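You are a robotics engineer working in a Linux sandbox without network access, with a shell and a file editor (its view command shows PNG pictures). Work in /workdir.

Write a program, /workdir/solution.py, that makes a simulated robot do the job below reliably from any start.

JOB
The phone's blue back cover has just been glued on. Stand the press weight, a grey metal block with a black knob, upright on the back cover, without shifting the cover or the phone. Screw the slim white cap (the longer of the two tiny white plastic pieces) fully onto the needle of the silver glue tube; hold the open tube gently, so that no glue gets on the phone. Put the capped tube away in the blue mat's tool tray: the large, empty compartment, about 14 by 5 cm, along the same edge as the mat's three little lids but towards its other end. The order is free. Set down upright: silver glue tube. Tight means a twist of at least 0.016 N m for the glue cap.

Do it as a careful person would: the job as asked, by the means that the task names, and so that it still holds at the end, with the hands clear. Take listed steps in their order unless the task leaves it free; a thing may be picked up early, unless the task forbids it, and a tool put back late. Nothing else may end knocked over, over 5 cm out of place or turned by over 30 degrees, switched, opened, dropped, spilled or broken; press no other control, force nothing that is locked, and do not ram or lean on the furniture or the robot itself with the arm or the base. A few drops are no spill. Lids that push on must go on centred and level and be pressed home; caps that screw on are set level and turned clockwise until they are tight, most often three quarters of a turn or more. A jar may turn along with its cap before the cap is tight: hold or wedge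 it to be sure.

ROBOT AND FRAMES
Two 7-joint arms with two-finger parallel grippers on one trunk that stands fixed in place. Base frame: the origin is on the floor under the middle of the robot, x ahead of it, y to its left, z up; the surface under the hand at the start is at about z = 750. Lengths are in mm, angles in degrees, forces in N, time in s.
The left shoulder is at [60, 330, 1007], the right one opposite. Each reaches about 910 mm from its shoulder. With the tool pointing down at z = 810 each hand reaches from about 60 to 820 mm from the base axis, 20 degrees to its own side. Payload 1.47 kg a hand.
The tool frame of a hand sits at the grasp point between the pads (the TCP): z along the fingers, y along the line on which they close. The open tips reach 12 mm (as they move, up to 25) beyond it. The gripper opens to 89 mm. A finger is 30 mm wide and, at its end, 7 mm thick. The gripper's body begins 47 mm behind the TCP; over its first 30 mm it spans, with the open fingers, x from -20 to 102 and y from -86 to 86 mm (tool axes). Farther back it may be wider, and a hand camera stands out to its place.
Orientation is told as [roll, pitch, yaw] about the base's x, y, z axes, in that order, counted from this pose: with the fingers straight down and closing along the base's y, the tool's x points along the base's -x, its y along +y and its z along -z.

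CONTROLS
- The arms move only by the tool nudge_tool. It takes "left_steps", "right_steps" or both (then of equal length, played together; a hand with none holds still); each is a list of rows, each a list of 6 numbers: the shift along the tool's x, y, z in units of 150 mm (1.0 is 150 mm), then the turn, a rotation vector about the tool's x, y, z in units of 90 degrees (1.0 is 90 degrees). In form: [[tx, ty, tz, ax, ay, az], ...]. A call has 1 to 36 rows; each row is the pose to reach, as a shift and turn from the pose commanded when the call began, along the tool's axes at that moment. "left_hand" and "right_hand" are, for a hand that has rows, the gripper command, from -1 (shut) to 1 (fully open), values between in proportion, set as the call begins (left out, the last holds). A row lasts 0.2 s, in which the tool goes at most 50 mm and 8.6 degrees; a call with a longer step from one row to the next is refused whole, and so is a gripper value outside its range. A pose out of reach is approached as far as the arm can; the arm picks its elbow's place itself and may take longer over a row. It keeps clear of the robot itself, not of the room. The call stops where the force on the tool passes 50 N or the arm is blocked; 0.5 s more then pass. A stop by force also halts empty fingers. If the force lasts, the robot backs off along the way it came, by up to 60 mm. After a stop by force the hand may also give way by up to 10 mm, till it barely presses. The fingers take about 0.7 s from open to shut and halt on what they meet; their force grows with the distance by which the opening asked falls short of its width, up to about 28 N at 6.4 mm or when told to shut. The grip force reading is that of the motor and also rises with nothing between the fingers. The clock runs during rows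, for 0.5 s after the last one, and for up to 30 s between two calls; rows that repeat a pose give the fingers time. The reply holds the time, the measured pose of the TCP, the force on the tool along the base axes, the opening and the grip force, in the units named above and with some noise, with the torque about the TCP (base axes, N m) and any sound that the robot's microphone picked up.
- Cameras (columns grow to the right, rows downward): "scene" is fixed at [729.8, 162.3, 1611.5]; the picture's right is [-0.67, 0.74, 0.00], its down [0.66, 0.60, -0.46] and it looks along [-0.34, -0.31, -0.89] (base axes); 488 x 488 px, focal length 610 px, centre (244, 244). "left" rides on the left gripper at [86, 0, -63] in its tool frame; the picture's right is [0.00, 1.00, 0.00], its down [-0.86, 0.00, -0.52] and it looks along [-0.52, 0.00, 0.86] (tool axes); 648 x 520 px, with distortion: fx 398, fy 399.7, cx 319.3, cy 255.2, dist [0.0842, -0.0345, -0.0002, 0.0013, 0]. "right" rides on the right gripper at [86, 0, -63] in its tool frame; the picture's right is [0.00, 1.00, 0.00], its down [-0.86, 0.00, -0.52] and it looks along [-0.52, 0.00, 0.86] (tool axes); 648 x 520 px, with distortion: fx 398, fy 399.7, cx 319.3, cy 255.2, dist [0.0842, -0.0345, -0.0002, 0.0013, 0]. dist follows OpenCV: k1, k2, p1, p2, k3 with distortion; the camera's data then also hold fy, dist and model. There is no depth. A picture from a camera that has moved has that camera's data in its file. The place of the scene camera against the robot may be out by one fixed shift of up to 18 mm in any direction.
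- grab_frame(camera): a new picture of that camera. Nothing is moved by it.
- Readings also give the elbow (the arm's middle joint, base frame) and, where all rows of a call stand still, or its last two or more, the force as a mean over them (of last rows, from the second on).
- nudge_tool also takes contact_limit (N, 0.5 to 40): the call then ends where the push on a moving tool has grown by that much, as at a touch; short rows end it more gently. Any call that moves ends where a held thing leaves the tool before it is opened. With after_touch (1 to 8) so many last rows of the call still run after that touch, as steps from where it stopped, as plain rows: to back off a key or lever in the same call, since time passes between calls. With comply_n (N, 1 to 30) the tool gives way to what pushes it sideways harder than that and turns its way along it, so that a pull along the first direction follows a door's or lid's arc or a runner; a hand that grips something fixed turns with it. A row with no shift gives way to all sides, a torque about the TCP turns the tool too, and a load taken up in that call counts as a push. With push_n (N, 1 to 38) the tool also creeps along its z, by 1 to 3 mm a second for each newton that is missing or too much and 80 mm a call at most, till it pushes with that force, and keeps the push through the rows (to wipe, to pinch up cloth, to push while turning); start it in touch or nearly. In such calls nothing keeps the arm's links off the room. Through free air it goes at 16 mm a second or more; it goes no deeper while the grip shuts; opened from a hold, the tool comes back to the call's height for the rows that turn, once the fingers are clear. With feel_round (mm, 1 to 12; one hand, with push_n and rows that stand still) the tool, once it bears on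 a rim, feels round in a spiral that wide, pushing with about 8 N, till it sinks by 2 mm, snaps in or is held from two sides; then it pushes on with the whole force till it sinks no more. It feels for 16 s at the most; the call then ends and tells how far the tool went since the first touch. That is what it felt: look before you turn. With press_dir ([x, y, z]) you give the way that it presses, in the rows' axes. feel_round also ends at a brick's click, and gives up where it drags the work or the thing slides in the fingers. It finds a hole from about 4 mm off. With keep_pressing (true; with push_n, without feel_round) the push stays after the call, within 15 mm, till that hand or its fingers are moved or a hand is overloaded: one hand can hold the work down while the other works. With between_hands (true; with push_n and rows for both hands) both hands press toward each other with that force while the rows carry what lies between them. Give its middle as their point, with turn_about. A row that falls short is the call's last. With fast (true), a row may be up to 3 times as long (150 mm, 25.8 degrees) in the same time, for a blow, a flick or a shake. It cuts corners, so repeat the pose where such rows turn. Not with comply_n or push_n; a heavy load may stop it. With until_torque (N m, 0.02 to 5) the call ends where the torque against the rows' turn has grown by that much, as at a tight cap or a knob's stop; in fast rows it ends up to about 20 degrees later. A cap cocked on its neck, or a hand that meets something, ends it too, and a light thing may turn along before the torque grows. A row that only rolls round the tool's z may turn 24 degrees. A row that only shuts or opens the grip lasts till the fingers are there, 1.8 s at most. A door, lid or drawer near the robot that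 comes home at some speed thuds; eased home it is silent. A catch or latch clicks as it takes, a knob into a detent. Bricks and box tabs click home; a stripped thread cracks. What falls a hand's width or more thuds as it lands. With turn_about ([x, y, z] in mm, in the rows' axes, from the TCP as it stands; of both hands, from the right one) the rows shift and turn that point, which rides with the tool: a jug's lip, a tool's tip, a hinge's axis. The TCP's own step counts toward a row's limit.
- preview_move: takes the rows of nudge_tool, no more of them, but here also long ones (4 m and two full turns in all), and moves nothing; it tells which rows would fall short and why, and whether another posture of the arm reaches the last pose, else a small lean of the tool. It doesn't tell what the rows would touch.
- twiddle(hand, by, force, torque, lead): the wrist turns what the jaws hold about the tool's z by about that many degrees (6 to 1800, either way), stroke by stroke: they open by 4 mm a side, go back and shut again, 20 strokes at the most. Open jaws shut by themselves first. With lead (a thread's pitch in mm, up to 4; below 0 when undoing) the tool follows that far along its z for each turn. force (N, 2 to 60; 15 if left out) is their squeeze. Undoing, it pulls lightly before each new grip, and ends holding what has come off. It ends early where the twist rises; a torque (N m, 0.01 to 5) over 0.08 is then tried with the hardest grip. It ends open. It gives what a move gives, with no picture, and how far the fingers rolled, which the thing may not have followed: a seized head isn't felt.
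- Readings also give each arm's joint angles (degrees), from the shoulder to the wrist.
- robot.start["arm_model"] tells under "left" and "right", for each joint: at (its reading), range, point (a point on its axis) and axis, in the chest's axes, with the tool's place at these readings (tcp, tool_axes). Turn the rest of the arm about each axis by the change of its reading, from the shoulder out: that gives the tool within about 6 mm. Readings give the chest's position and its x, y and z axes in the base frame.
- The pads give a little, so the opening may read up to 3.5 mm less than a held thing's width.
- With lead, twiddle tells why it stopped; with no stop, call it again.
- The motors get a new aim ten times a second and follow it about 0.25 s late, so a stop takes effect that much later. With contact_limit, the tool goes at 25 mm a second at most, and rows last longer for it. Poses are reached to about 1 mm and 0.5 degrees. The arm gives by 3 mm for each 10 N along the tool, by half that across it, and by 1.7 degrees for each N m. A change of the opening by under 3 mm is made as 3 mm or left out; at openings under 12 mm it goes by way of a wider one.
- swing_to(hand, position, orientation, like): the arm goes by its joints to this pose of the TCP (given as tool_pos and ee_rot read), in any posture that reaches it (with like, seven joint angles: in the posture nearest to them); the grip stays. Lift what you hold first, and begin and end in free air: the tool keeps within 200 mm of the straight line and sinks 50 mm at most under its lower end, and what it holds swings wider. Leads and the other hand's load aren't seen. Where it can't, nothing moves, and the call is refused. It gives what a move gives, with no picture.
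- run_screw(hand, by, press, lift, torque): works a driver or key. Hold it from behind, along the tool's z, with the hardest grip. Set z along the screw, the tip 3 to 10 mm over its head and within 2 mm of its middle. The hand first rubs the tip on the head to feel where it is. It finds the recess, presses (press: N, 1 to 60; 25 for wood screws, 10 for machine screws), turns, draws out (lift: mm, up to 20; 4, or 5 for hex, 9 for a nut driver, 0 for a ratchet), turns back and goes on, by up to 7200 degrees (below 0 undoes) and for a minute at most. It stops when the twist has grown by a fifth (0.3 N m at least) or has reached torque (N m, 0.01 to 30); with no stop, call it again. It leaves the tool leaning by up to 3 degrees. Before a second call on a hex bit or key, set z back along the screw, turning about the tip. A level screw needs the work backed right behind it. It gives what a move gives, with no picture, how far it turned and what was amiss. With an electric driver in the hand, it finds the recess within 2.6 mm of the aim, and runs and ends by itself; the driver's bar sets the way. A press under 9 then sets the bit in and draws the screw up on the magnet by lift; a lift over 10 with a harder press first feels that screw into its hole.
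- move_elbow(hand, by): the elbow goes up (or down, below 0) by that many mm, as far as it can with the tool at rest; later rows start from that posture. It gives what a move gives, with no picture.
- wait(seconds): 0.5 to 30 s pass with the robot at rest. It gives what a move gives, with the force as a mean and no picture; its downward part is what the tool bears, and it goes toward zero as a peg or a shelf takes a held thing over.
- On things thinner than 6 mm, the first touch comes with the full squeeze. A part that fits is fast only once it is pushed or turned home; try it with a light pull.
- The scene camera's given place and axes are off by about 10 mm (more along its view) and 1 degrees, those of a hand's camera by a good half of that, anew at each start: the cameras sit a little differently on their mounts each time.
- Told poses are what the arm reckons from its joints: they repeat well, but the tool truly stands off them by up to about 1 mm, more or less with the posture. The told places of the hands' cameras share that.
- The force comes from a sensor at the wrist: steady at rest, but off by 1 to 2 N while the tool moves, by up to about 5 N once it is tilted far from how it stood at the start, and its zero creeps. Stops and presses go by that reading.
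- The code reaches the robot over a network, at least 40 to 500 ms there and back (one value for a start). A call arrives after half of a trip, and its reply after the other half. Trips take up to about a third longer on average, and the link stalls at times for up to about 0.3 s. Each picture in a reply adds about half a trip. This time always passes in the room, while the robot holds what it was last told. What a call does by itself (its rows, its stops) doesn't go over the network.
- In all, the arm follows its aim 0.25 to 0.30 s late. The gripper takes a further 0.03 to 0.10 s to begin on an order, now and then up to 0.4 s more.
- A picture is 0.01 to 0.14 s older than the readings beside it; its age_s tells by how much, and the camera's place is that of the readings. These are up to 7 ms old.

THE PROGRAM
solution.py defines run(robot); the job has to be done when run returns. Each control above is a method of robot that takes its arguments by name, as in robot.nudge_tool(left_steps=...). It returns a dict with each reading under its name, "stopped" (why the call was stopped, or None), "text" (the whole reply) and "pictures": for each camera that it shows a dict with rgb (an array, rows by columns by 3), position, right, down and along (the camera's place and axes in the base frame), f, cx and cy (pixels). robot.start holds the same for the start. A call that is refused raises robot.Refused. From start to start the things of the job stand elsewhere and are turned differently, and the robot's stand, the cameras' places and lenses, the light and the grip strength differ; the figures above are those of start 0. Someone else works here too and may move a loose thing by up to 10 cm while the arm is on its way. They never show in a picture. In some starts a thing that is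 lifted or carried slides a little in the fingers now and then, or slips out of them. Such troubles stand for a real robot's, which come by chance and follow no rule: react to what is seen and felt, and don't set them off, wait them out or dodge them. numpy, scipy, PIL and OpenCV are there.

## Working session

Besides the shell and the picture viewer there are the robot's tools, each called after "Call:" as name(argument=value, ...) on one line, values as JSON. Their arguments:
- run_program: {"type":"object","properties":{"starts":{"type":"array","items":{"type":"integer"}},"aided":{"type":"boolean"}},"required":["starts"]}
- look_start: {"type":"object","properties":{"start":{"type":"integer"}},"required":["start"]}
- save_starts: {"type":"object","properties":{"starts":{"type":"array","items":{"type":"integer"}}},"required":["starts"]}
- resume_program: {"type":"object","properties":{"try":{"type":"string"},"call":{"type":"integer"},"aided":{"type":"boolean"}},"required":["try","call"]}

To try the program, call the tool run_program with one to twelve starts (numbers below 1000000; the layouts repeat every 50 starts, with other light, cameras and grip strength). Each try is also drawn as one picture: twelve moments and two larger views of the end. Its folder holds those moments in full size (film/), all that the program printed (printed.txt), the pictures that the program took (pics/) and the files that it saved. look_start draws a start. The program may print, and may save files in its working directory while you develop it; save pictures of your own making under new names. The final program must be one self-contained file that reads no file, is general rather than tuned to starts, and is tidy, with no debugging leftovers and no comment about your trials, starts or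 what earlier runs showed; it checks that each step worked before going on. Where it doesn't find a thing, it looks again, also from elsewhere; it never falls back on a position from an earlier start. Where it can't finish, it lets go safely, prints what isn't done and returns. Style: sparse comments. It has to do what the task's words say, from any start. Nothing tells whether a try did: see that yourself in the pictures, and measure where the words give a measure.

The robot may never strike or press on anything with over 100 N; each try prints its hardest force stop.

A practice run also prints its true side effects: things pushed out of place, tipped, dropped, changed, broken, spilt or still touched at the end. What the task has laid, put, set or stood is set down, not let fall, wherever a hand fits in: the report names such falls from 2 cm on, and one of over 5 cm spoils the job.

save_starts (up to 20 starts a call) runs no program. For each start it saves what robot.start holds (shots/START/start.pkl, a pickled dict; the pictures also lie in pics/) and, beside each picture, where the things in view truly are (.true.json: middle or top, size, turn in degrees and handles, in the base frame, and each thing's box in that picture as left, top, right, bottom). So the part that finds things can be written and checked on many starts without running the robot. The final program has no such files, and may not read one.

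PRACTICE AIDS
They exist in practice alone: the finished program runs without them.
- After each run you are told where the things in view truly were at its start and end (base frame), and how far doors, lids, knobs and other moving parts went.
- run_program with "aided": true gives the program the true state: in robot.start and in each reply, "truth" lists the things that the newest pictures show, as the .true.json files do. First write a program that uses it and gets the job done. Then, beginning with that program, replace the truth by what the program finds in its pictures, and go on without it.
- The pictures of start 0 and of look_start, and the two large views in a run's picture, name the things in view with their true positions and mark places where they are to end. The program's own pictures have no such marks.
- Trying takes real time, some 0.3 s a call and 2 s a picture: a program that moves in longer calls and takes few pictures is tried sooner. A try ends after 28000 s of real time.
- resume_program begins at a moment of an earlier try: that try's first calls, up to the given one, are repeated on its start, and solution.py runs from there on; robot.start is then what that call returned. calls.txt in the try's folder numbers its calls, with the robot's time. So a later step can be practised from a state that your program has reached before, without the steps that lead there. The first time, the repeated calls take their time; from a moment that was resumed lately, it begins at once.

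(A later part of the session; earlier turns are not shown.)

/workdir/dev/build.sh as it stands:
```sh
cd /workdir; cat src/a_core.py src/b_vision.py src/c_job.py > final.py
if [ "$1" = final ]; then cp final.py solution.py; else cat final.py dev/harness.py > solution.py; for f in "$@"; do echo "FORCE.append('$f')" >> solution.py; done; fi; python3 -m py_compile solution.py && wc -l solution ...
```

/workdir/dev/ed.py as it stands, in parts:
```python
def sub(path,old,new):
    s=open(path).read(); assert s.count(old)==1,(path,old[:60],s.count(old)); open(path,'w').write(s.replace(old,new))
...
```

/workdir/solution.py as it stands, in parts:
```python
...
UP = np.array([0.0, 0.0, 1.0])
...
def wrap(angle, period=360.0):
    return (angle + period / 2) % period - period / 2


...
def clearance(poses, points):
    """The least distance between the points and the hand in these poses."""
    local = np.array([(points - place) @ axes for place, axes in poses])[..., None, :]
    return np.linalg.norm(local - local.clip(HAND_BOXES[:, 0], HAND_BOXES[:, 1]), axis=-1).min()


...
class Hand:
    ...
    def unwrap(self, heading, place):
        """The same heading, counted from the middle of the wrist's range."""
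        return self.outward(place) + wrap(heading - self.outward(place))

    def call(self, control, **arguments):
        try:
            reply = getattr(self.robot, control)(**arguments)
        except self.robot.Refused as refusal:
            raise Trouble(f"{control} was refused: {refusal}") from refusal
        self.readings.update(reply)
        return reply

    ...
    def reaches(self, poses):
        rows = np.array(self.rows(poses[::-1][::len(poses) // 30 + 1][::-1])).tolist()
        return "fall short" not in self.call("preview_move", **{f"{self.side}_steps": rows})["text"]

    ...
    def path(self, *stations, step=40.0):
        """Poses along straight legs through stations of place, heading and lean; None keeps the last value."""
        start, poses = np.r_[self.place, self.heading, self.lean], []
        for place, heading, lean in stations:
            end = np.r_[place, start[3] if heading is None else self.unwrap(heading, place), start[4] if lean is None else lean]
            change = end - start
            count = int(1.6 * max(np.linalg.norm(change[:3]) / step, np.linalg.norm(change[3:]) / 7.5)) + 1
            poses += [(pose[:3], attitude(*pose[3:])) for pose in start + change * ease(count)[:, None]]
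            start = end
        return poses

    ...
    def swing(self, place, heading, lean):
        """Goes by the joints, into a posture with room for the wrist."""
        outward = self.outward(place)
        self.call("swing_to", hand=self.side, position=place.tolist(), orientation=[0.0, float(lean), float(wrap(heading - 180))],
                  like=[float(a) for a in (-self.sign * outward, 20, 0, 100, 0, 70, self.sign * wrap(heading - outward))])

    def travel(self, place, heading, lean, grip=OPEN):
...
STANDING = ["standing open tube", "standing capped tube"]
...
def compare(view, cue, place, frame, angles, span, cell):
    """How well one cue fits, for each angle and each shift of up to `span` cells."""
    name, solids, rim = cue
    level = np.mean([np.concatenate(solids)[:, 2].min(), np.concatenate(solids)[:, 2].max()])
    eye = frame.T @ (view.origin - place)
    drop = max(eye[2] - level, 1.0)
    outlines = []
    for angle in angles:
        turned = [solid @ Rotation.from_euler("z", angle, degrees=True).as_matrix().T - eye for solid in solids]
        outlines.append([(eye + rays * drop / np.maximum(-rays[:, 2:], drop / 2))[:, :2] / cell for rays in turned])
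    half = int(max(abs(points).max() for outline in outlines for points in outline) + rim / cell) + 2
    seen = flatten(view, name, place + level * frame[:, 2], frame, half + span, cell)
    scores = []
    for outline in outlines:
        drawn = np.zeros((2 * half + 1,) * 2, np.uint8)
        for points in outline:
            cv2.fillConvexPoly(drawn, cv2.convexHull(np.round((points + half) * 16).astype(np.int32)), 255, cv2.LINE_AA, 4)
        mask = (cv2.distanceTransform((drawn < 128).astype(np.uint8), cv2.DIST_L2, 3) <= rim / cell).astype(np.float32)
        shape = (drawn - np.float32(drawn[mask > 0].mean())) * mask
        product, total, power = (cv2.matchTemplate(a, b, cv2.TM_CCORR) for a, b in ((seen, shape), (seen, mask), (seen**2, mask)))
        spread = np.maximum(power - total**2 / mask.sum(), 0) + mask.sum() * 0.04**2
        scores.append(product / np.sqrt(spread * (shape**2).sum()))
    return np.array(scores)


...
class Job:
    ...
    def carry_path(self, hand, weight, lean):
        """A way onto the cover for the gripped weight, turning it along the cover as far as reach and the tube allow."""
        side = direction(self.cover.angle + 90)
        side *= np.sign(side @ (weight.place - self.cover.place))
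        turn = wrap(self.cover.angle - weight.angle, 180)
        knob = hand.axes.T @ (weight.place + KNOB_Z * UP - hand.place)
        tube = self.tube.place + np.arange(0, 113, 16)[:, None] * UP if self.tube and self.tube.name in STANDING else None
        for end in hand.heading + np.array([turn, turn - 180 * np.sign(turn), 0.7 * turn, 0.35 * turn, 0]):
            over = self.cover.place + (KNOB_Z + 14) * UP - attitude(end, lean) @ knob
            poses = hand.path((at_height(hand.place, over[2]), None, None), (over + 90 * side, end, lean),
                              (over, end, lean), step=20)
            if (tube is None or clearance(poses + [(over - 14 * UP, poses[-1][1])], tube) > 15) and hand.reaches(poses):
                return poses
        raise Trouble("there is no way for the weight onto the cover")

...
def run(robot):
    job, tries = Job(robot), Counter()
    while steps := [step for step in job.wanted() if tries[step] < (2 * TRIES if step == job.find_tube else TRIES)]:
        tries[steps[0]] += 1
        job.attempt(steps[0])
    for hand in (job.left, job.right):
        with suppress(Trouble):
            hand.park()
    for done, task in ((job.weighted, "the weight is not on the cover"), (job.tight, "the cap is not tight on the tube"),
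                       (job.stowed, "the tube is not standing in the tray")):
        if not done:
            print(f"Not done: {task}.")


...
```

Call:
run_program(starts=[100,102,105,108,111,114,117,120], aided=true)

```text
start 100: the program ran to its end; ended at 336 s after 179 calls; force stops 0; side effects: none; picture: runs/064_start100/film.png
truly, at the start (base frame, mm): press weight middle [718.0, -95.0, 776.0], turned 63.0 degrees; phone back cover middle [484.0, 25.0, 762.0], turned -90.0 degrees; glue tube middle [501.0, -112.0, 766.0], turned 171.0 degrees; mat tool tray top [622.0, -137.0, 753.0], turned -90.0 degrees; holder thumb screw middle [546.0, 282.0, 772.0], turned to 0.0 degrees (shut 0.0, open 360.0); glue cap middle [483.0, 139.0, 757.0], turned -175.0 degrees; stained wipe middle [458.0, 271.0, 754.0], its own corners [[463.0, 239.0, 750.0], [457.0, 232.0, 751.0], [450.0, 239.0, 752.0], [450.0, 248.0, 753.0]], 31% lying open; holder backstop middle [546.0, 282.0, 760.0], slid to 0.0 (shut 0.0, open 20.0); paste jar lid middle [423.0, 300.0, 769.0], turned -90.0 degrees; precision screwdriver middle [520.0, -297.0, 757.0], turned 81.0 degrees; sprung holder jaw middle [592.0, 272.0, 762.0], slid to -0.0 (shut 0.0, open 24.0); solder paste jar middle [423.0, 300.0, 760.0], turned -90.0 degrees; dispensing tip middle [593.0, 151.0, 756.0], turned -144.0 degrees; screwdriver swivel cap middle [455.0, -286.0, 759.0], turned to 0.0 degrees (shut 0.0, open 360.0); circuit board holder middle [589.0, 275.0, 760.0], turned -102.0 degrees; metal opening pick middle [585.0, 105.0, 755.0], turned -90.0 degrees
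truly, at the end (base frame, mm): press weight middle [484.0, 26.0, 788.0], turned 97.0 degrees; phone back cover middle [484.0, 25.0, 762.0], turned -90.0 degrees; glue tube middle [622.0, -136.0, 806.0], turned 90.0 degrees; mat tool tray top [623.0, -137.0, 753.0], turned -90.0 degrees; paste jar lid middle [423.0, 300.0, 769.0], turned -90.0 degrees; solder paste jar middle [423.0, 300.0, 760.0], turned -90.0 degrees; screwdriver swivel cap middle [455.0, -286.0, 759.0], turned to 0.0 degrees (shut 0.0, open 360.0); stained wipe middle [458.0, 271.0, 754.0], its own corners [[463.0, 239.0, 750.0], [457.0, 232.0, 751.0], [450.0, 239.0, 752.0], [450.0, 248.0, 753.0]], 31% lying open; precision screwdriver middle [520.0, -297.0, 757.0], turned 81.0 degrees; purple wire middle [356.0, 421.0, 713.0]; battery charger middle [533.0, -497.0, 758.0], turned -90.0 degrees; charger switch middle [506.0, -549.0, 769.0], slid to 0.0 (shut 0.0, open 10.0); sprung holder jaw middle [592.0, 272.0, 762.0], slid to -0.0 (shut 0.0, open 24.0); circuit board holder middle [589.0, 275.0, 760.0], turned -102.0 degrees; glue stripper motor middle [651.0, 366.0, 774.0], turned 22.0 degrees; holder side jaw middle [643.0, 275.0, 762.0], slid to 0.0 (shut 0.0, open 16.0)
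truly, parts that move: holder thumb screw turns from 0 (shut) to 360 (open) degrees: 0 at the start, 0 to 0 on the way, 0 at the end; holder backstop slides from 0 (shut) to 20 (open) mm: 0 at the start, 0 to 0 on the way, 0 at the end; sprung holder jaw slides from 0 (shut) to 24 (open) mm: -0 at the start, -0 to -0 on the way, -0 at the end; screwdriver swivel cap turns from 0 (shut) to 360 (open) degrees: 0 at the start, 0 to 0 on the way, 0 at the end; stripper switch slides from 0 (shut) to 8 (open) mm: 0 at the start, 0 to 0 on the way, 0 at the end; right mat lid turns from 0 (shut) to 150 (open) degrees: -0 at the start, -0 to -0 on the way, -0 at the end; middle mat lid turns from 0 (shut) to 150 (open) degrees: -0 at the start, -0 to -0 on the way, -0 at the end; left mat lid turns from 0 (shut) to 150 (open) degrees: -0 at the start, -0 to -0 on the way, -0 at the end

start 102: the program ran to its end; ended at 299 s after 178 calls; force stops 0; side effects: none; picture: runs/064_start102/film.png
truly, at the start (base frame, mm): press weight middle [659.0, -167.0, 776.0], turned -76.0 degrees; phone back cover middle [434.0, 25.0, 762.0], turned -90.0 degrees; glue tube middle [451.0, -112.0, 766.0], turned 171.0 degrees; mat tool tray top [573.0, -137.0, 753.0], turned -90.0 degrees; precision screwdriver middle [470.0, -297.0, 757.0], turned 81.0 degrees; steel parts dish middle [685.0, -285.0, 758.0], turned -90.0 degrees; spare battery middle [600.0, -495.0, 752.0], turned -87.0 degrees; screwdriver swivel cap middle [405.0, -286.0, 759.0], turned to 0.0 degrees (shut 0.0, open 360.0); battery charger middle [483.0, -497.0, 758.0], turned -90.0 degrees; polishing cloth middle [736.0, -406.0, 750.0], its own corners [[651.0, -366.0, 751.0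], [697.0, -486.0, 750.0], [818.0, -446.0, 751.0], [772.0, -326.0, 750.0]], 100% lying open; glue cap middle [432.0, 139.0, 757.0], turned -175.0 degrees; dispensing tip middle [543.0, 151.0, 756.0], turned -144.0 degrees; holder thumb screw middle [496.0, 282.0, 772.0], turned to 0.0 degrees (shut 0.0, open 360.0); metal opening pick middle [535.0, 105.0, 755.0], turned -90.0 degrees; spare battery middle [605.0, -575.0, 752.0], turned -94.0 degrees; opened phone middle [434.0, 25.0, 757.0], turned -83.0 degrees
truly, at the end (base frame, mm): press weight middle [434.0, 27.0, 788.0], turned -84.0 degrees; phone back cover middle [434.0, 25.0, 762.0], turned -90.0 degrees; glue tube middle [573.0, -137.0, 806.0], turned 88.0 degrees; mat tool tray top [573.0, -137.0, 753.0], turned -90.0 degrees; paste jar lid middle [373.0, 300.0, 769.0], turned -90.0 degrees; solder paste jar middle [373.0, 300.0, 760.0], turned -90.0 degrees; screwdriver swivel cap middle [405.0, -286.0, 759.0], turned to 0.0 degrees (shut 0.0, open 360.0); precision screwdriver middle [470.0, -297.0, 757.0], turned 81.0 degrees; stained wipe middle [408.0, 271.0, 754.0], its own corners [[413.0, 239.0, 750.0], [407.0, 232.0, 751.0], [400.0, 240.0, 752.0], [400.0, 249.0, 753.0]], 31% lying open; battery charger middle [483.0, -497.0, 758.0], turned -90.0 degrees; charger switch middle [456.0, -549.0, 769.0], slid to 0.0 (shut 0.0, open 10.0); sprung holder jaw middle [542.0, 272.0, 762.0], slid to -0.0 (shut 0.0, open 24.0); glue stripper motor middle [601.0, 366.0, 774.0], turned 22.0 degrees; circuit board holder middle [539.0, 275.0, 760.0], turned -102.0 degrees; holder side jaw middle [593.0, 275.0, 762.0], slid to 0.0 (shut 0.0, open 16.0); stripper rod middle [628.0, 300.0, 773.0], turned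 to 0.0 degrees (shut 0.0, open 360.0)
truly, parts that move: screwdriver swivel cap turns from 0 (shut) to 360 (open) degrees: 0 at the start, 0 to 0 on the way, 0 at the end; holder thumb screw turns from 0 (shut) to 360 (open) degrees: 0 at the start, 0 to 0 on the way, 0 at the end; stripper switch slides from 0 (shut) to 8 (open) mm: 0 at the start, 0 to 0 on the way, 0 at the end; holder backstop slides from 0 (shut) to 20 (open) mm: 0 at the start, 0 to 0 on the way, 0 at the end; sprung holder jaw slides from 0 (shut) to 24 (open) mm: -0 at the start, -0 to -0 on the way, -0 at the end; right mat lid turns from 0 (shut) to 150 (open) degrees: -0 at the start, -0 to -0 on the way, -0 at the end; middle mat lid turns from 0 (shut) to 150 (open) degrees: -0 at the start, -0 to -0 on the way, -0 at the end; left mat lid turns from 0 (shut) to 150 (open) degrees: -0 at the start, -0 to -0 on the way, -0 at the end

start 105: the program ran to its end; ended at 287 s after 179 calls; force stops 0; side effects: none; picture: runs/064_start105/film.png
truly, at the start (base frame, mm): press weight middle [719.0, -141.0, 776.0], turned -109.0 degrees; phone back cover middle [484.0, -25.0, 762.0], turned -90.0 degrees; glue tube middle [501.0, -162.0, 766.0], turned 171.0 degrees; mat tool tray top [622.0, -187.0, 753.0], turned -90.0 degrees; precision screwdriver middle [520.0, -347.0, 757.0], turned 81.0 degrees; screwdriver swivel cap middle [455.0, -336.0, 759.0], turned to 0.0 degrees (shut 0.0, open 360.0); glue cap middle [483.0, 89.0, 757.0], turned -175.0 degrees; steel parts dish middle [735.0, -335.0, 758.0], turned -90.0 degrees; opened phone middle [484.0, -25.0, 757.0], turned -83.0 degrees; sensor ribbon middle [462.0, -68.0, 762.0]; battery charger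 middle [533.0, -547.0, 758.0], turned -90.0 degrees; paste jar lid middle [423.0, 250.0, 769.0], turned -90.0 degrees; silicone repair mat middle [510.0, -81.0, 754.0], turned -90.0 degrees; stained wipe middle [458.0, 221.0, 754.0], its own corners [[463.0, 189.0, 750.0], [457.0, 182.0, 751.0], [450.0, 189.0, 752.0], [450.0, 198.0, 753.0]], 31% lying open; solder paste jar middle [423.0, 250.0, 760.0], turned -90.0 degrees; spare battery middle [650.0, -545.0, 752.0], turned -87.0 degrees
truly, at the end (base frame, mm): press weight middle [485.0, -23.0, 788.0], turned -94.0 degrees; phone back cover middle [484.0, -25.0, 762.0], turned -90.0 degrees; glue tube middle [622.0, -187.0, 806.0], turned 89.0 degrees; mat tool tray top [623.0, -187.0, 753.0], turned -90.0 degrees; screwdriver swivel cap middle [455.0, -336.0, 759.0], turned to 0.0 degrees (shut 0.0, open 360.0); temperature dial middle [427.0, 534.0, 801.0], turned to 0.0 degrees (shut 0.0, open 240.0); paste jar lid middle [423.0, 250.0, 769.0], turned -90.0 degrees; precision screwdriver middle [520.0, -347.0, 757.0], turned 81.0 degrees; solder paste jar middle [423.0, 250.0, 760.0], turned -90.0 degrees; purple wire middle [356.0, 371.0, 713.0]; stained wipe middle [458.0, 221.0, 754.0], its own corners [[463.0, 189.0, 750.0], [457.0, 182.0, 751.0], [450.0, 189.0, 752.0], [450.0, 198.0, 753.0]], 31% lying open; battery charger middle [533.0, -547.0, 758.0], turned -90.0 degrees; blue wire middle [361.0, 509.0, 706.0]; glue cap middle [622.0, -187.0, 850.0], turned 179.0 degrees; orange wire middle [348.0, 501.0, 695.0]; charger switch middle [506.0, -599.0, 769.0], slid to 0.0 (shut 0.0, open 10.0)
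truly, parts that move: screwdriver swivel cap turns from 0 (shut) to 360 (open) degrees: 0 at the start, 0 to 0 on the way, 0 at the end; holder thumb screw turns from 0 (shut) to 360 (open) degrees: 0 at the start, 0 to 0 on the way, 0 at the end; stripper switch slides from 0 (shut) to 8 (open) mm: 0 at the start, 0 to 0 on the way, 0 at the end; holder backstop slides from 0 (shut) to 20 (open) mm: 0 at the start, 0 to 0 on the way, 0 at the end; temperature dial turns from 0 (shut) to 240 (open) degrees: 0 at the start, 0 to 0 on the way, 0 at the end; right mat lid turns from 0 (shut) to 150 (open) degrees: -0 at the start, -0 to -0 on the way, -0 at the end; middle mat lid turns from 0 (shut) to 150 (open) degrees: -0 at the start, -0 to -0 on the way, -0 at the end; left mat lid turns from 0 (shut) to 150 (open) degrees: -0 at the start, -0 to -0 on the way, -0 at the end

start 108: the program ran to its end; ended at 355 s after 206 calls; force stops 0; side effects: none; picture: runs/064_start108/film.png
truly, at the start (base frame, mm): press weight middle [718.0, -151.0, 776.0], turned -103.0 degrees; phone back cover middle [484.0, -25.0, 762.0], turned -90.0 degrees; glue tube middle [501.0, -162.0, 766.0], turned 171.0 degrees; mat tool tray top [622.0, -187.0, 753.0], turned -90.0 degrees; precision screwdriver middle [520.0, -347.0, 757.0], turned 81.0 degrees; screwdriver swivel cap middle [455.0, -336.0, 759.0], turned to 0.0 degrees (shut 0.0, open 360.0); glue cap middle [483.0, 89.0, 757.0], turned -175.0 degrees; paste jar lid middle [423.0, 250.0, 769.0], turned -90.0 degrees; silicone repair mat middle [510.0, -81.0, 754.0], turned -90.0 degrees; stained wipe middle [458.0, 221.0, 754.0], its own corners [[463.0, 189.0, 750.0], [457.0,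 182.0, 751.0], [450.0, 189.0, 752.0], [450.0, 198.0, 753.0]], 31% lying open; sensor ribbon middle [462.0, -68.0, 762.0]; holder thumb screw middle [546.0, 232.0, 772.0], turned to 0.0 degrees (shut 0.0, open 360.0); solder paste jar middle [423.0, 250.0, 760.0], turned -90.0 degrees; holder backstop middle [546.0, 232.0, 760.0], slid to 0.0 (shut 0.0, open 20.0); steel parts dish middle [735.0, -335.0, 758.0], turned -90.0 degrees; dispensing tip middle [593.0, 101.0, 756.0], turned -144.0 degrees
truly, at the end (base frame, mm): press weight middle [484.0, -22.0, 788.0], turned -84.0 degrees; phone back cover middle [484.0, -25.0, 762.0], turned -90.0 degrees; glue tube middle [623.0, -186.0, 806.0], turned 90.0 degrees; mat tool tray top [623.0, -187.0, 753.0], turned -90.0 degrees; screwdriver swivel cap middle [455.0, -336.0, 759.0], turned to 0.0 degrees (shut 0.0, open 360.0); paste jar lid middle [423.0, 250.0, 769.0], turned -90.0 degrees; precision screwdriver middle [520.0, -347.0, 757.0], turned 81.0 degrees; solder paste jar middle [423.0, 250.0, 760.0], turned -90.0 degrees; stained wipe middle [458.0, 221.0, 754.0], its own corners [[463.0, 189.0, 750.0], [457.0, 182.0, 751.0], [450.0, 189.0, 752.0], [450.0, 198.0, 753.0]], 31% lying open; battery charger middle [533.0, -547.0, 758.0], turned -90.0 degrees; glue cap middle [623.0, -186.0, 850.0], turned 180.0 degrees; orange wire middle [348.0, 501.0, 695.0]; charger switch middle [506.0, -599.0, 769.0], slid to 0.0 (shut 0.0, open 10.0); heating plate middle [520.0, 600.0, 775.0], turned -90.0 degrees; glue stripper motor middle [651.0, 316.0, 774.0], turned 22.0 degrees; sprung holder jaw middle [592.0, 222.0, 762.0], slid to -0.0 (shut 0.0, open 24.0)
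truly, parts that move: screwdriver swivel cap turns from 0 (shut) to 360 (open) degrees: 0 at the start, 0 to 0 on the way, 0 at the end; holder thumb screw turns from 0 (shut) to 360 (open) degrees: 0 at the start, 0 to 0 on the way, 0 at the end; holder backstop slides from 0 (shut) to 20 (open) mm: 0 at the start, 0 to 0 on the way, 0 at the end; stripper switch slides from 0 (shut) to 8 (open) mm: 0 at the start, 0 to 0 on the way, 0 at the end; right mat lid turns from 0 (shut) to 150 (open) degrees: -0 at the start, -0 to -0 on the way, -0 at the end; middle mat lid turns from 0 (shut) to 150 (open) degrees: -0 at the start, -0 to -0 on the way, -0 at the end; sprung holder jaw slides from 0 (shut) to 24 (open) mm: -0 at the start, -0 to -0 on the way, -0 at the end; holder side jaw slides from 0 (shut) to 16 (open) mm: 0 at the start, 0 to 0 on the way, 0 at the end
stand_tube: the right hand lost what it held
stand_tube: the lying open tube is not where it was looked for

start 111: the program ran to its end; ended at 322 s after 180 calls; force stops 0; side effects: none; picture: runs/064_start111/film.png
truly, at the start (base frame, mm): press weight middle [767.0, -124.0, 776.0], turned 75.0 degrees; phone back cover middle [534.0, 25.0, 762.0], turned -90.0 degrees; glue tube middle [551.0, -112.0, 766.0], turned 171.0 degrees; mat tool tray top [672.0, -137.0, 753.0], turned -90.0 degrees; glue cap middle [533.0, 139.0, 757.0], turned -175.0 degrees; screwdriver swivel cap middle [505.0, -286.0, 759.0], turned to 0.0 degrees (shut 0.0, open 360.0); paste jar lid middle [473.0, 300.0, 769.0], turned -90.0 degrees; stained wipe middle [508.0, 271.0, 754.0], its own corners [[513.0, 239.0, 750.0], [507.0, 232.0, 751.0], [500.0, 239.0, 752.0], [500.0,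 248.0, 753.0]], 31% lying open; solder paste jar middle [473.0, 300.0, 760.0], turned -90.0 degrees; opened phone middle [534.0, 25.0, 757.0], turned -83.0 degrees; sensor ribbon middle [512.0, -18.0, 762.0]; precision screwdriver middle [570.0, -297.0, 757.0], turned 81.0 degrees; holder thumb screw middle [596.0, 282.0, 772.0], turned to 0.0 degrees (shut 0.0, open 360.0); holder backstop middle [596.0, 282.0, 760.0], slid to 0.0 (shut 0.0, open 20.0); metal opening pick middle [635.0, 105.0, 755.0], turned -90.0 degrees; dispensing tip middle [643.0, 151.0, 756.0], turned -144.0 degrees
truly, at the end (base frame, mm): press weight middle [533.0, 26.0, 788.0], turned 96.0 degrees; phone back cover middle [534.0, 25.0, 762.0], turned -90.0 degrees; glue tube middle [671.0, -135.0, 806.0], turned -90.0 degrees; mat tool tray top [673.0, -137.0, 753.0], turned -90.0 degrees; paste jar lid middle [473.0, 300.0, 769.0], turned -90.0 degrees; solder paste jar middle [473.0, 300.0, 760.0], turned -90.0 degrees; screwdriver swivel cap middle [505.0, -286.0, 759.0], turned to 0.0 degrees (shut 0.0, open 360.0); stained wipe middle [508.0, 271.0, 754.0], its own corners [[513.0, 239.0, 750.0], [507.0, 232.0, 751.0], [500.0, 239.0, 752.0], [500.0, 248.0, 753.0]], 31% lying open; purple wire middle [406.0, 421.0, 713.0]; precision screwdriver middle [570.0, -297.0, 757.0], turned 81.0 degrees; battery charger middle [583.0, -497.0, 758.0], turned -90.0 degrees; charger switch middle [556.0, -549.0, 769.0], slid to 0.0 (shut 0.0, open 10.0); orange wire middle [398.0, 551.0, 695.0]; sprung holder jaw middle [642.0, 272.0, 762.0], slid to -0.0 (shut 0.0, open 24.0); circuit board holder middle [639.0, 275.0, 760.0], turned -102.0 degrees; glue stripper motor middle [701.0, 366.0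, 774.0], turned 22.0 degrees
truly, parts that move: screwdriver swivel cap turns from 0 (shut) to 360 (open) degrees: 0 at the start, 0 to 0 on the way, 0 at the end; holder thumb screw turns from 0 (shut) to 360 (open) degrees: 0 at the start, 0 to 0 on the way, 0 at the end; holder backstop slides from 0 (shut) to 20 (open) mm: 0 at the start, 0 to 0 on the way, 0 at the end; stripper switch slides from 0 (shut) to 8 (open) mm: 0 at the start, 0 to 0 on the way, 0 at the end; sprung holder jaw slides from 0 (shut) to 24 (open) mm: -0 at the start, -0 to -0 on the way, -0 at the end; right mat lid turns from 0 (shut) to 150 (open) degrees: -0 at the start, -0 to -0 on the way, -0 at the end; middle mat lid turns from 0 (shut) to 150 (open) degrees: -0 at the start, -0 to -0 on the way, -0 at the end; left mat lid turns from 0 (shut) to 150 (open) degrees: -0 at the start, -0 to -0 on the way, -0 at the end

start 114: the program ran to its end; ended at 307 s after 197 calls; force stops 0; side effects: none; picture: runs/064_start114/film.png
truly, at the start (base frame, mm): press weight middle [713.0, -171.0, 776.0], turned 77.0 degrees; phone back cover middle [484.0, -25.0, 762.0], turned -90.0 degrees; glue tube middle [501.0, -162.0, 766.0], turned 171.0 degrees; mat tool tray top [622.0, -187.0, 753.0], turned -90.0 degrees; glue cap middle [483.0, 89.0, 757.0], turned -175.0 degrees; paste jar lid middle [423.0, 250.0, 769.0], turned -90.0 degrees; stained wipe middle [458.0, 221.0, 754.0], its own corners [[463.0, 189.0, 750.0], [457.0, 182.0, 751.0], [450.0, 189.0, 752.0], [450.0, 198.0, 753.0]], 31% lying open; screwdriver swivel cap middle [455.0, -336.0, 759.0], turned to 0.0 degrees (shut 0.0, open 360.0); holder thumb screw middle [546.0, 232.0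, 772.0], turned to 0.0 degrees (shut 0.0, open 360.0); solder paste jar middle [423.0, 250.0, 760.0], turned -90.0 degrees; opened phone middle [484.0, -25.0, 757.0], turned -83.0 degrees; dispensing tip middle [593.0, 101.0, 756.0], turned -144.0 degrees; holder backstop middle [546.0, 232.0, 760.0], slid to 0.0 (shut 0.0, open 20.0); precision screwdriver middle [520.0, -347.0, 757.0], turned 81.0 degrees; metal opening pick middle [585.0, 55.0, 755.0], turned -90.0 degrees; sprung holder jaw middle [592.0, 222.0, 762.0], slid to -0.0 (shut 0.0, open 24.0)
truly, at the end (base frame, mm): press weight middle [484.0, -23.0, 788.0], turned 97.0 degrees; phone back cover middle [484.0, -25.0, 762.0], turned -90.0 degrees; glue tube middle [627.0, -187.0, 806.0], turned 87.0 degrees; mat tool tray top [623.0, -187.0, 753.0], turned -90.0 degrees; screwdriver swivel cap middle [455.0, -336.0, 759.0], turned to 0.0 degrees (shut 0.0, open 360.0); paste jar lid middle [423.0, 250.0, 769.0], turned -90.0 degrees; precision screwdriver middle [520.0, -347.0, 757.0], turned 81.0 degrees; solder paste jar middle [423.0, 250.0, 760.0], turned -90.0 degrees; purple wire middle [356.0, 371.0, 713.0]; stained wipe middle [458.0, 221.0, 754.0], its own corners [[463.0, 189.0, 750.0], [457.0, 182.0, 751.0], [450.0, 189.0, 752.0], [450.0, 198.0, 753.0]], 31% lying open; battery charger middle [533.0, -547.0, 758.0], turned -90.0 degrees; blue wire middle [361.0, 509.0, 706.0]; glue cap middle [627.0, -187.0, 850.0], turned 177.0 degrees; orange wire middle [348.0, 501.0, 695.0]; charger switch middle [506.0, -599.0, 769.0], slid to 0.0 (shut 0.0, open 10.0); heating plate middle [520.0, 600.0, 775.0], turned -90.0 degrees
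truly, parts that move: screwdriver swivel cap turns from 0 (shut) to 360 (open) degrees: 0 at the start, 0 to 0 on the way, 0 at the end; holder thumb screw turns from 0 (shut) to 360 (open) degrees: 0 at the start, 0 to 0 on the way, 0 at the end; holder backstop slides from 0 (shut) to 20 (open) mm: 0 at the start, 0 to 0 on the way, 0 at the end; sprung holder jaw slides from 0 (shut) to 24 (open) mm: -0 at the start, -0 to -0 on the way, -0 at the end; stripper switch slides from 0 (shut) to 8 (open) mm: 0 at the start, 0 to 0 on the way, 0 at the end; charger switch slides from 0 (shut) to 10 (open) mm: 0 at the start, 0 to 0 on the way, 0 at the end; right mat lid turns from 0 (shut) to 150 (open) degrees: -0 at the start, -0 to -0 on the way, -0 at the end; middle mat lid turns from 0 (shut) to 150 (open) degrees: -0 at the start, -0 to -0 on the way, -0 at the end
stand_tube: the lying open tube is not where it was looked for

start 117: the program ran to its end; ended at 353 s after 212 calls; force stops 0; side effects: none; picture: runs/064_start117/film.png
truly, at the start (base frame, mm): press weight middle [832.0, -71.0, 776.0], turned 175.0 degrees; phone back cover middle [484.0, 25.0, 762.0], turned -90.0 degrees; glue tube middle [501.0, -112.0, 766.0], turned 171.0 degrees; mat tool tray top [622.0, -137.0, 753.0], turned -90.0 degrees; paste jar lid middle [423.0, 300.0, 769.0], turned -90.0 degrees; holder thumb screw middle [546.0, 282.0, 772.0], turned to 0.0 degrees (shut 0.0, open 360.0); stained wipe middle [458.0, 271.0, 754.0], its own corners [[463.0, 239.0, 750.0], [457.0, 232.0, 751.0], [450.0, 239.0, 752.0], [450.0, 248.0, 753.0]], 31% lying open; glue cap middle [483.0, 139.0, 757.0], turned -175.0 degrees; solder paste jar middle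 [423.0, 300.0, 760.0], turned -90.0 degrees; holder backstop middle [546.0, 282.0, 760.0], slid to 0.0 (shut 0.0, open 20.0); screwdriver swivel cap middle [455.0, -286.0, 759.0], turned to 0.0 degrees (shut 0.0, open 360.0); sprung holder jaw middle [592.0, 272.0, 762.0], slid to -0.0 (shut 0.0, open 24.0); dispensing tip middle [593.0, 151.0, 756.0], turned -144.0 degrees; circuit board holder middle [589.0, 275.0, 760.0], turned -102.0 degrees; precision screwdriver middle [520.0, -297.0, 757.0], turned 81.0 degrees; metal opening pick middle [585.0, 105.0, 755.0], turned -90.0 degrees
truly, at the end (base frame, mm): press weight middle [485.0, 28.0, 788.0], turned 96.0 degrees; phone back cover middle [484.0, 25.0, 762.0], turned -90.0 degrees; glue tube middle [623.0, -134.0, 806.0], turned 89.0 degrees; mat tool tray top [623.0, -137.0, 753.0], turned -90.0 degrees; paste jar lid middle [423.0, 300.0, 769.0], turned -90.0 degrees; solder paste jar middle [423.0, 300.0, 760.0], turned -90.0 degrees; screwdriver swivel cap middle [455.0, -286.0, 759.0], turned to 0.0 degrees (shut 0.0, open 360.0); stained wipe middle [458.0, 271.0, 754.0], its own corners [[463.0, 239.0, 750.0], [457.0, 232.0, 751.0], [450.0, 239.0, 752.0], [450.0, 248.0, 753.0]], 31% lying open; precision screwdriver middle [520.0, -297.0, 757.0], turned 81.0 degrees; battery charger middle [533.0, -497.0, 758.0], turned -90.0 degrees; charger switch middle [506.0, -549.0, 769.0], slid to 0.0 (shut 0.0, open 10.0); circuit board holder middle [589.0, 275.0, 760.0], turned -102.0 degrees; glue stripper motor middle [651.0, 366.0, 774.0], turned 22.0 degrees; glue cap middle [623.0, -134.0, 850.0], turned 179.0 degrees; stripper rod middle [678.0, 299.0, 773.0], turned to 0.0 degrees (shut 0.0,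 open 360.0); spare battery middle [650.0, -495.0, 752.0], turned -87.0 degrees
truly, parts that move: holder thumb screw turns from 0 (shut) to 360 (open) degrees: 0 at the start, 0 to 0 on the way, 0 at the end; holder backstop slides from 0 (shut) to 20 (open) mm: 0 at the start, 0 to 0 on the way, 0 at the end; screwdriver swivel cap turns from 0 (shut) to 360 (open) degrees: 0 at the start, 0 to 0 on the way, 0 at the end; sprung holder jaw slides from 0 (shut) to 24 (open) mm: -0 at the start, -0 to -0 on the way, -0 at the end; stripper switch slides from 0 (shut) to 8 (open) mm: 0 at the start, 0 to 0 on the way, 0 at the end; charger switch slides from 0 (shut) to 10 (open) mm: 0 at the start, 0 to 0 on the way, 0 at the end; right mat lid turns from 0 (shut) to 150 (open) degrees: -0 at the start, -0 to -0 on the way, -0 at the end; middle mat lid turns from 0 (shut) to 150 (open) degrees: -0 at the start, -0 to -0 on the way, -0 at the end
stand_tube: the right hand lost what it held
stand_tube: the right hand lost what it held

start 120: the program ran to its end; ended at 324 s after 194 calls; force stops 0; side effects: none; picture: runs/064_start120/film.png
truly, at the start (base frame, mm): press weight middle [673.0, -24.0, 776.0], turned -81.0 degrees; phone back cover middle [434.0, -25.0, 762.0], turned -90.0 degrees; glue tube middle [451.0, -162.0, 766.0], turned 171.0 degrees; mat tool tray top [572.0, -187.0, 753.0], turned -90.0 degrees; screwdriver swivel cap middle [405.0, -336.0, 759.0], turned to 0.0 degrees (shut 0.0, open 360.0); precision screwdriver middle [470.0, -347.0, 757.0], turned 81.0 degrees; glue cap middle [433.0, 89.0, 757.0], turned -175.0 degrees; opened phone middle [434.0, -25.0, 757.0], turned -83.0 degrees; sensor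 ribbon middle [412.0, -68.0, 762.0]; paste jar lid middle [373.0, 250.0, 769.0], turned -90.0 degrees; silicone repair mat middle [460.0, -81.0, 754.0], turned -90.0 degrees; metal opening pick middle [535.0, 55.0, 755.0], turned -90.0 degrees; stained wipe middle [408.0, 221.0, 754.0], its own corners [[413.0, 189.0, 750.0], [407.0, 182.0, 751.0], [400.0, 189.0, 752.0], [400.0, 198.0, 753.0]], 31% lying open; dispensing tip middle [543.0, 101.0, 756.0], turned -144.0 degrees; holder thumb screw middle [496.0, 232.0, 772.0], turned to 0.0 degrees (shut 0.0, open 360.0); solder paste jar middle [373.0, 250.0, 760.0], turned -90.0 degrees
truly, at the end (base frame, mm): press weight middle [434.0, -23.0, 788.0], turned -81.0 degrees; phone back cover middle [434.0, -25.0, 762.0], turned -90.0 degrees; glue tube middle [571.0, -187.0, 806.0], turned -91.0 degrees; mat tool tray top [573.0, -187.0, 753.0], turned -90.0 degrees; screwdriver swivel cap middle [405.0, -336.0, 759.0], turned to 0.0 degrees (shut 0.0, open 360.0); temperature dial middle [377.0, 534.0, 801.0], turned to 0.0 degrees (shut 0.0, open 240.0); precision screwdriver middle [470.0, -347.0, 757.0], turned 81.0 degrees; paste jar lid middle [373.0, 250.0, 769.0], turned -90.0 degrees; solder paste jar middle [373.0, 250.0, 760.0], turned -90.0 degrees; stained wipe middle [408.0, 221.0, 754.0], its own corners [[413.0, 189.0, 750.0], [407.0, 182.0, 751.0], [400.0, 189.0, 752.0], [400.0, 198.0, 753.0]], 31% lying open; glue cap middle [571.0, -187.0, 850.0], turned -1.0 degrees; battery charger middle [483.0, -547.0, 758.0], turned -90.0 degrees; glue stripper motor middle [601.0, 316.0, 774.0], turned 22.0 degrees; sprung holder jaw middle [542.0, 222.0, 762.0], slid to -0.0 (shut 0.0, open 24.0); heating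 plate middle [470.0, 600.0, 775.0], turned -90.0 degrees; charger switch middle [456.0, -599.0, 769.0], slid to 0.0 (shut 0.0, open 10.0)
truly, parts that move: screwdriver swivel cap turns from 0 (shut) to 360 (open) degrees: 0 at the start, 0 to 0 on the way, 0 at the end; holder thumb screw turns from 0 (shut) to 360 (open) degrees: 0 at the start, 0 to 0 on the way, 0 at the end; temperature dial turns from 0 (shut) to 240 (open) degrees: 0 at the start, 0 to 0 on the way, 0 at the end; stripper switch slides from 0 (shut) to 8 (open) mm: 0 at the start, 0 to 0 on the way, 0 at the end; holder backstop slides from 0 (shut) to 20 (open) mm: 0 at the start, 0 to 0 on the way, 0 at the end; sprung holder jaw slides from 0 (shut) to 24 (open) mm: -0 at the start, -0 to -0 on the way, -0 at the end; right mat lid turns from 0 (shut) to 150 (open) degrees: -0 at the start, -0 to -0 on the way, -0 at the end; middle mat lid turns from 0 (shut) to 150 (open) degrees: -0 at the start, -0 to -0 on the way, -0 at the end
stand_tube: the lying open tube has been moved
```

```bash
cd /workdir && python3 dev/sm.py 064; awk '{ if (length($0)>120) print FILENAME": "FNR": "length($0) }' src/*.py; python3 -m pyflakes final.py 2>&1 | head
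```

```text
100: find_ {[501, -112, 766] y171 t90} stand <54 (20, 0, -12)> t(-0.6|t0) cap_t tight R359 place stow z873. 
    336 END [484, 26, 788] y97 t1 [484, 25, 762] y-90 t1 [622, -136, 806] y90 t0 [622, -136, 850] y-177 t0
102: find_ {[451, -112, 766] y171 t90} stand <44 (20, 0, -12)> t(-1.|t1) cap_t tight R360 R540 place stow z872.7 
    299 END [434, 27, 788] y-84 t1 [434, 25, 762] y-90 t1 [573, -137, 806] y88 t0 [573, -137, 850] y179 t0
105: find_ {[501, -162, 766] y171 t90} stand <43 (20, 0, -12)> t(3.4|t5) t(-0.2|t1) cap_t tight R359 place stow z874.3 
    287 END [485, -23, 788] y-94 t1 [484, -25, 762] y-90 t1 [622, -187, 806] y89 t0 [622, -187, 850] y179 t0
108: find_ {[501, -162, 766] y171 t90} stand <47 (20, 0, -12)> <55 the right hand lost what it held> find_ {[490, -169, 766] y-180 t90} stand <76 (20, 0, -12)> <76 the lying open tube is not where it was looked for> find_ {[541, -157, 766] y178 t90} stand <97 (20, 0, -12)> t(-1.|t1) cap_t tight R360 place stow z873.6 
    355 END [484, -22, 788] y-84 t1 [484, -25, 762] y-90 t1 [623, -186, 806] y90 t0 [623, -186, 850] y180 t0
111: find_ {[551, -112, 766] y171 t90} stand <47 (20, 0, -12)> t(-0.6|t1) cap_t tight R360 place stow z872.6 
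    322 END [533, 26, 788] y96 t1 [534, 25, 762] y-90 t1 [671, -135, 806] y-90 t0 [671, -135, 850] y1 t0
114: find_ {[501, -162, 766] y171 t90} stand <41 (20, 0, -12)> <41 the lying open tube is not where it was looked for> find_ {[437, -183, 766] y165 t90} stand <59 (20, 0, -12)> t(-1.|t1) cap_t tight R360 R534 place stow z872.9 
    307 END [484, -23, 788] y97 t1 [484, -25, 762] y-90 t1 [627, -187, 806] y87 t0 [627, -187, 850] y177 t0
117: find_ {[501, -112, 766] y171 t90} stand <47 (20, 0, -12)> <55 the right hand lost what it held> find_ {[490, -114, 766] y-179 t90} stand <75 (20, 0, -12)> <83 the right hand lost what it held> find_ {[491, -116, 766] y180 t90} stand <103 (20, 0, -12)> t(-0.6|t0) cap_t tight R359 place stow z873.3 
    353 END [485, 28, 788] y96 t1 [484, 25, 762] y-90 t1 [623, -134, 806] y89 t0 [623, -134, 850] y179 t0
120: find_ {[451, -162, 766] y171 t90} stand <43 (20, 0, -12)> <43 the lying open tube has been moved> find_ {[441, -203, 766] y179 t90} stand <62 (20, 0, -12)> t(-0.6|t1) cap_t tight R360 R539 place stow z873.6 
    324 END [434, -23, 788] y-81 t1 [434, -25, 762] y-90 t1 [571, -187, 806] y-91 t0 [571, -187, 850] y-1 t0
src/a_core.py: 214: 128
src/a_core.py: 237: 130
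src/a_core.py: 238: 122
src/b_vision.py: 98: 123
src/b_vision.py: 101: 130
src/c_job.py: 263: 121
src/c_job.py: 268: 122
src/c_job.py: 394: 121
python3.13: No module named pyflakes
```

View /workdir/runs/064_start117/film.png

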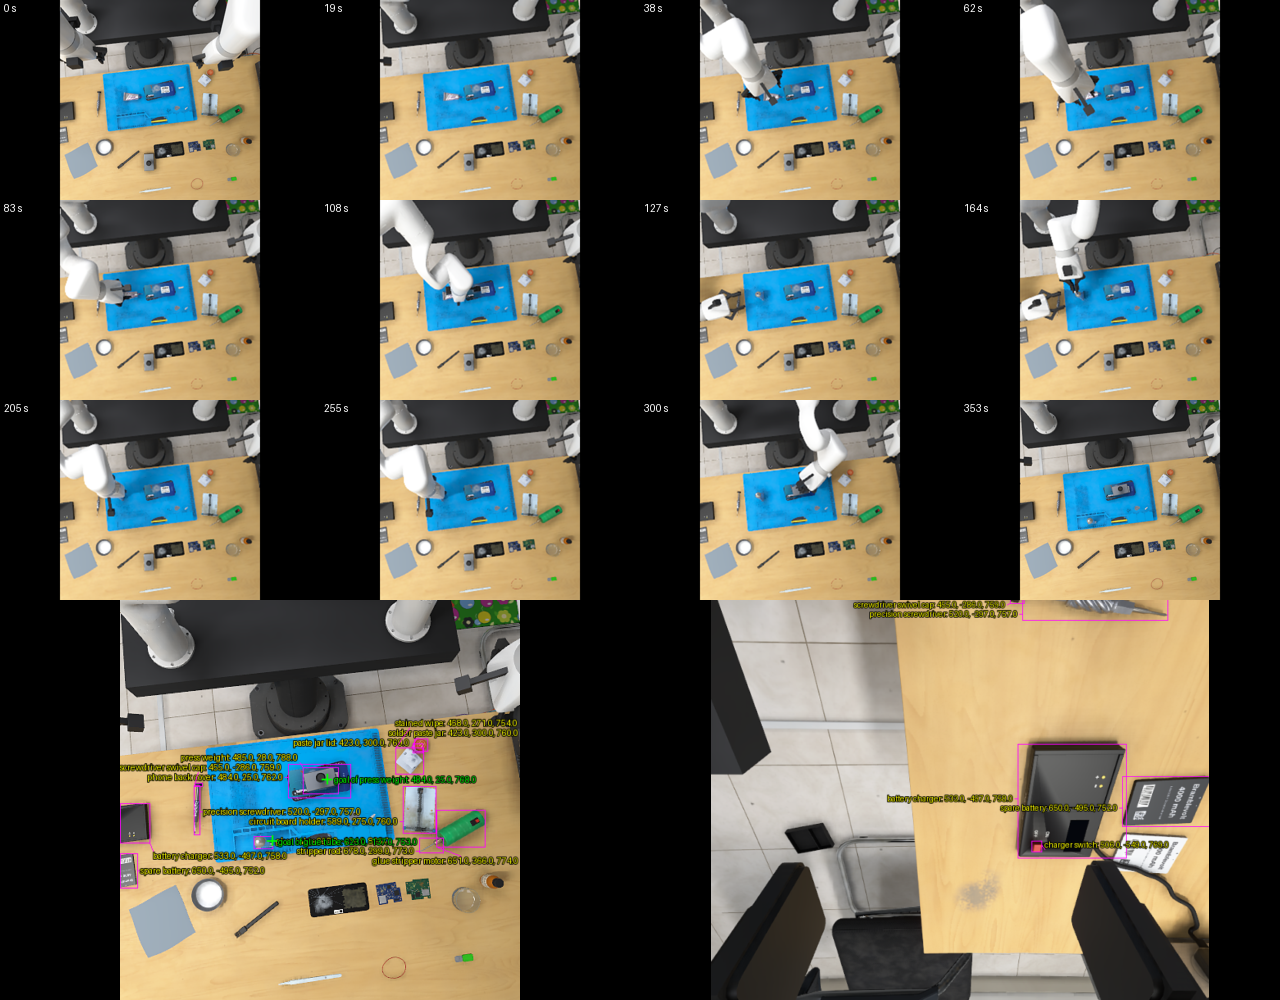

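```bash
cd /workdir && cp -r src dev/src_ctx7 && cat dev/ed.py && python3 - <<'E'
import ast,collections,re
src=open('final.py').read(); t=ast.parse(src)
words=collections.Counter(re.findall(r'[A-Za-z_]\w*',src))
names=set()
for n in ast.walk(t):
    if isinstance(n,(ast.FunctionDef,ast.ClassDef)): names.add(n.name)
    if isinstance(n,ast.Name) and isinstance(n.ctx,ast.Store): names.add(n.id)
    if isinstance(n,ast.Attribute) and isinstance(n.ctx,ast.Store): names.add(n.attr)
    if isinstance(n,ast.alias): names.add(n.asname or n.name)
print('once:',[n for n in names if words[n]<2])
for f in ast.walk(t):
    if isinstance(f,ast.FunctionDef):
        st={n.id for n in ast.walk(f) if isinstance(n,ast.Name) and isinstance(n.ctx,ast.Store)}|{a.arg for a in f.args.args}
        ld={n.id for n in ast.walk(f) if isinstance(n,ast.Name) and isinstance(n.ctx,ast.Load)}
        u=st-ld-{'_','self'}
        if u: print(f.name,u)
E
grep -n '#' final.py
```

```text
def sub(path,old,new):
    s=open(path).read(); assert s.count(old)==1,(path,old[:60],s.count(old)); open(path,'w').write(s.replace(old,new))
def between(path,a,b,new):
    s=open(path).read(); i=s.index(a); j=s.index(b,i); open(path,'w').write(s[:i]+new+s[j:])
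A,B,C='/workdir/src/a_core.py','/workdir/src/b_vision.py','/workdir/src/c_job.py'
once: ['run']
98:# Outline of a fully open finger in the tool frame: tip, back, pad's end, pad's far edge.
189:            # Makes the pose that was reached the commanded one again.
269:        # Pads that barely touch can be told as a lost hold; the callers check the grip themselves.
340:# The tube's back is flat: its rolled tail lies 8 mm off the needle's axis.
349:# A cue is a colour feature, the solids that stand out in it, and the width of the rim they are compared with.
479:# Places on the mat, from its middle: along its length towards the tray's end, and across towards the tray's edge.
486:# Ways to take the lying tube: distance from its middle towards the needle, turn of the hand against it, and lean.
489:# Glue flows from the open tube under a squeeze of about 6 N.
492:# The standing tube rocks over if it is let go leaning back, so it is set down leaning a little to its front.
```

```bash
cd /workdir && python3 - <<'E'
import sys; sys.path.insert(0,'dev')
from ed import *
sub(A,'''            end = np.r_[place, start[3] if heading is None else self.unwrap(heading, place), start[4] if lean is None else lean]
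''','''            heading = start[3] if heading is None else self.unwrap(heading, place)
            end = np.r_[place, heading, start[4] if lean is None else lean]
''')
sub(A,'''        self.call("swing_to", hand=self.side, position=place.tolist(), orientation=[0.0, float(lean), float(wrap(heading - 180))],
                  like=[float(a) for a in (-self.sign * outward, 20, 0, 100, 0, 70, self.sign * wrap(heading - outward))])
''','''        posture = np.array([-self.sign * outward, 20, 0, 100, 0, 70, self.sign * wrap(heading - outward)])
        self.call("swing_to", hand=self.side, position=place.tolist(), like=posture.tolist(),
                  orientation=[0.0, float(lean), float(wrap(heading - 180))])
''')
sub(B,'''            cv2.fillConvexPoly(drawn, cv2.convexHull(np.round((points + half) * 16).astype(np.int32)), 255, cv2.LINE_AA, 4)
''','''            hull = cv2.convexHull(np.round((points + half) * 16).astype(np.int32))
            cv2.fillConvexPoly(drawn, hull, 255, cv2.LINE_AA, 4)
''')
sub(B,'''        product, total, power = (cv2.matchTemplate(a, b, cv2.TM_CCORR) for a, b in ((seen, shape), (seen, mask), (seen**2, mask)))
''','''        product, total, power = (cv2.matchTemplate(image, kernel, cv2.TM_CCORR)
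                                 for image, kernel in ((seen, shape), (seen, mask), (seen**2, mask)))
''')
sub(C,'''        tube = self.tube.place + np.arange(0, 113, 16)[:, None] * UP if self.tube and self.tube.name in STANDING else None
''','''        stands = self.tube and self.tube.name in STANDING
        tube = self.tube.place + np.arange(0, 113, 16)[:, None] * UP if stands else None
''')
sub(C,'''            if (tube is None or clearance(poses + [(over - 14 * UP, poses[-1][1])], tube) > 15) and hand.reaches(poses):
''','''            clear = not stands or clearance(poses + [(over - 14 * UP, poses[-1][1])], tube) > 15
            if clear and hand.reaches(poses):
''')
sub(C,'''        """A way onto the cover for the gripped weight, turning it along the cover as far as reach and the tube allow."""
''','''        """A way onto the cover for the weight, turning it along the cover as far as reach and the tube allow."""
''')
sub(C,'''    for done, task in ((job.weighted, "the weight is not on the cover"), (job.tight, "the cap is not tight on the tube"),
''','''    for done, task in ((job.weighted, "the weight is not on the cover"),
                       (job.tight, "the cap is not tight on the tube"),
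''')
E
awk '{ if (length($0)>120) print FILENAME": "FNR": "length($0) }' src/*.py; bash dev/build.sh final; grep -n "truth\|open(\|pickle\|import" solution.py
```

```text
880 solution.py
2:from collections import Counter, namedtuple
3:from contextlib import suppress
5:import cv2
6:import numpy as np
7:from scipy.ndimage import map_coordinates
8:from scipy.optimize import least_squares
9:from scipy.spatial.transform import Rotation
```

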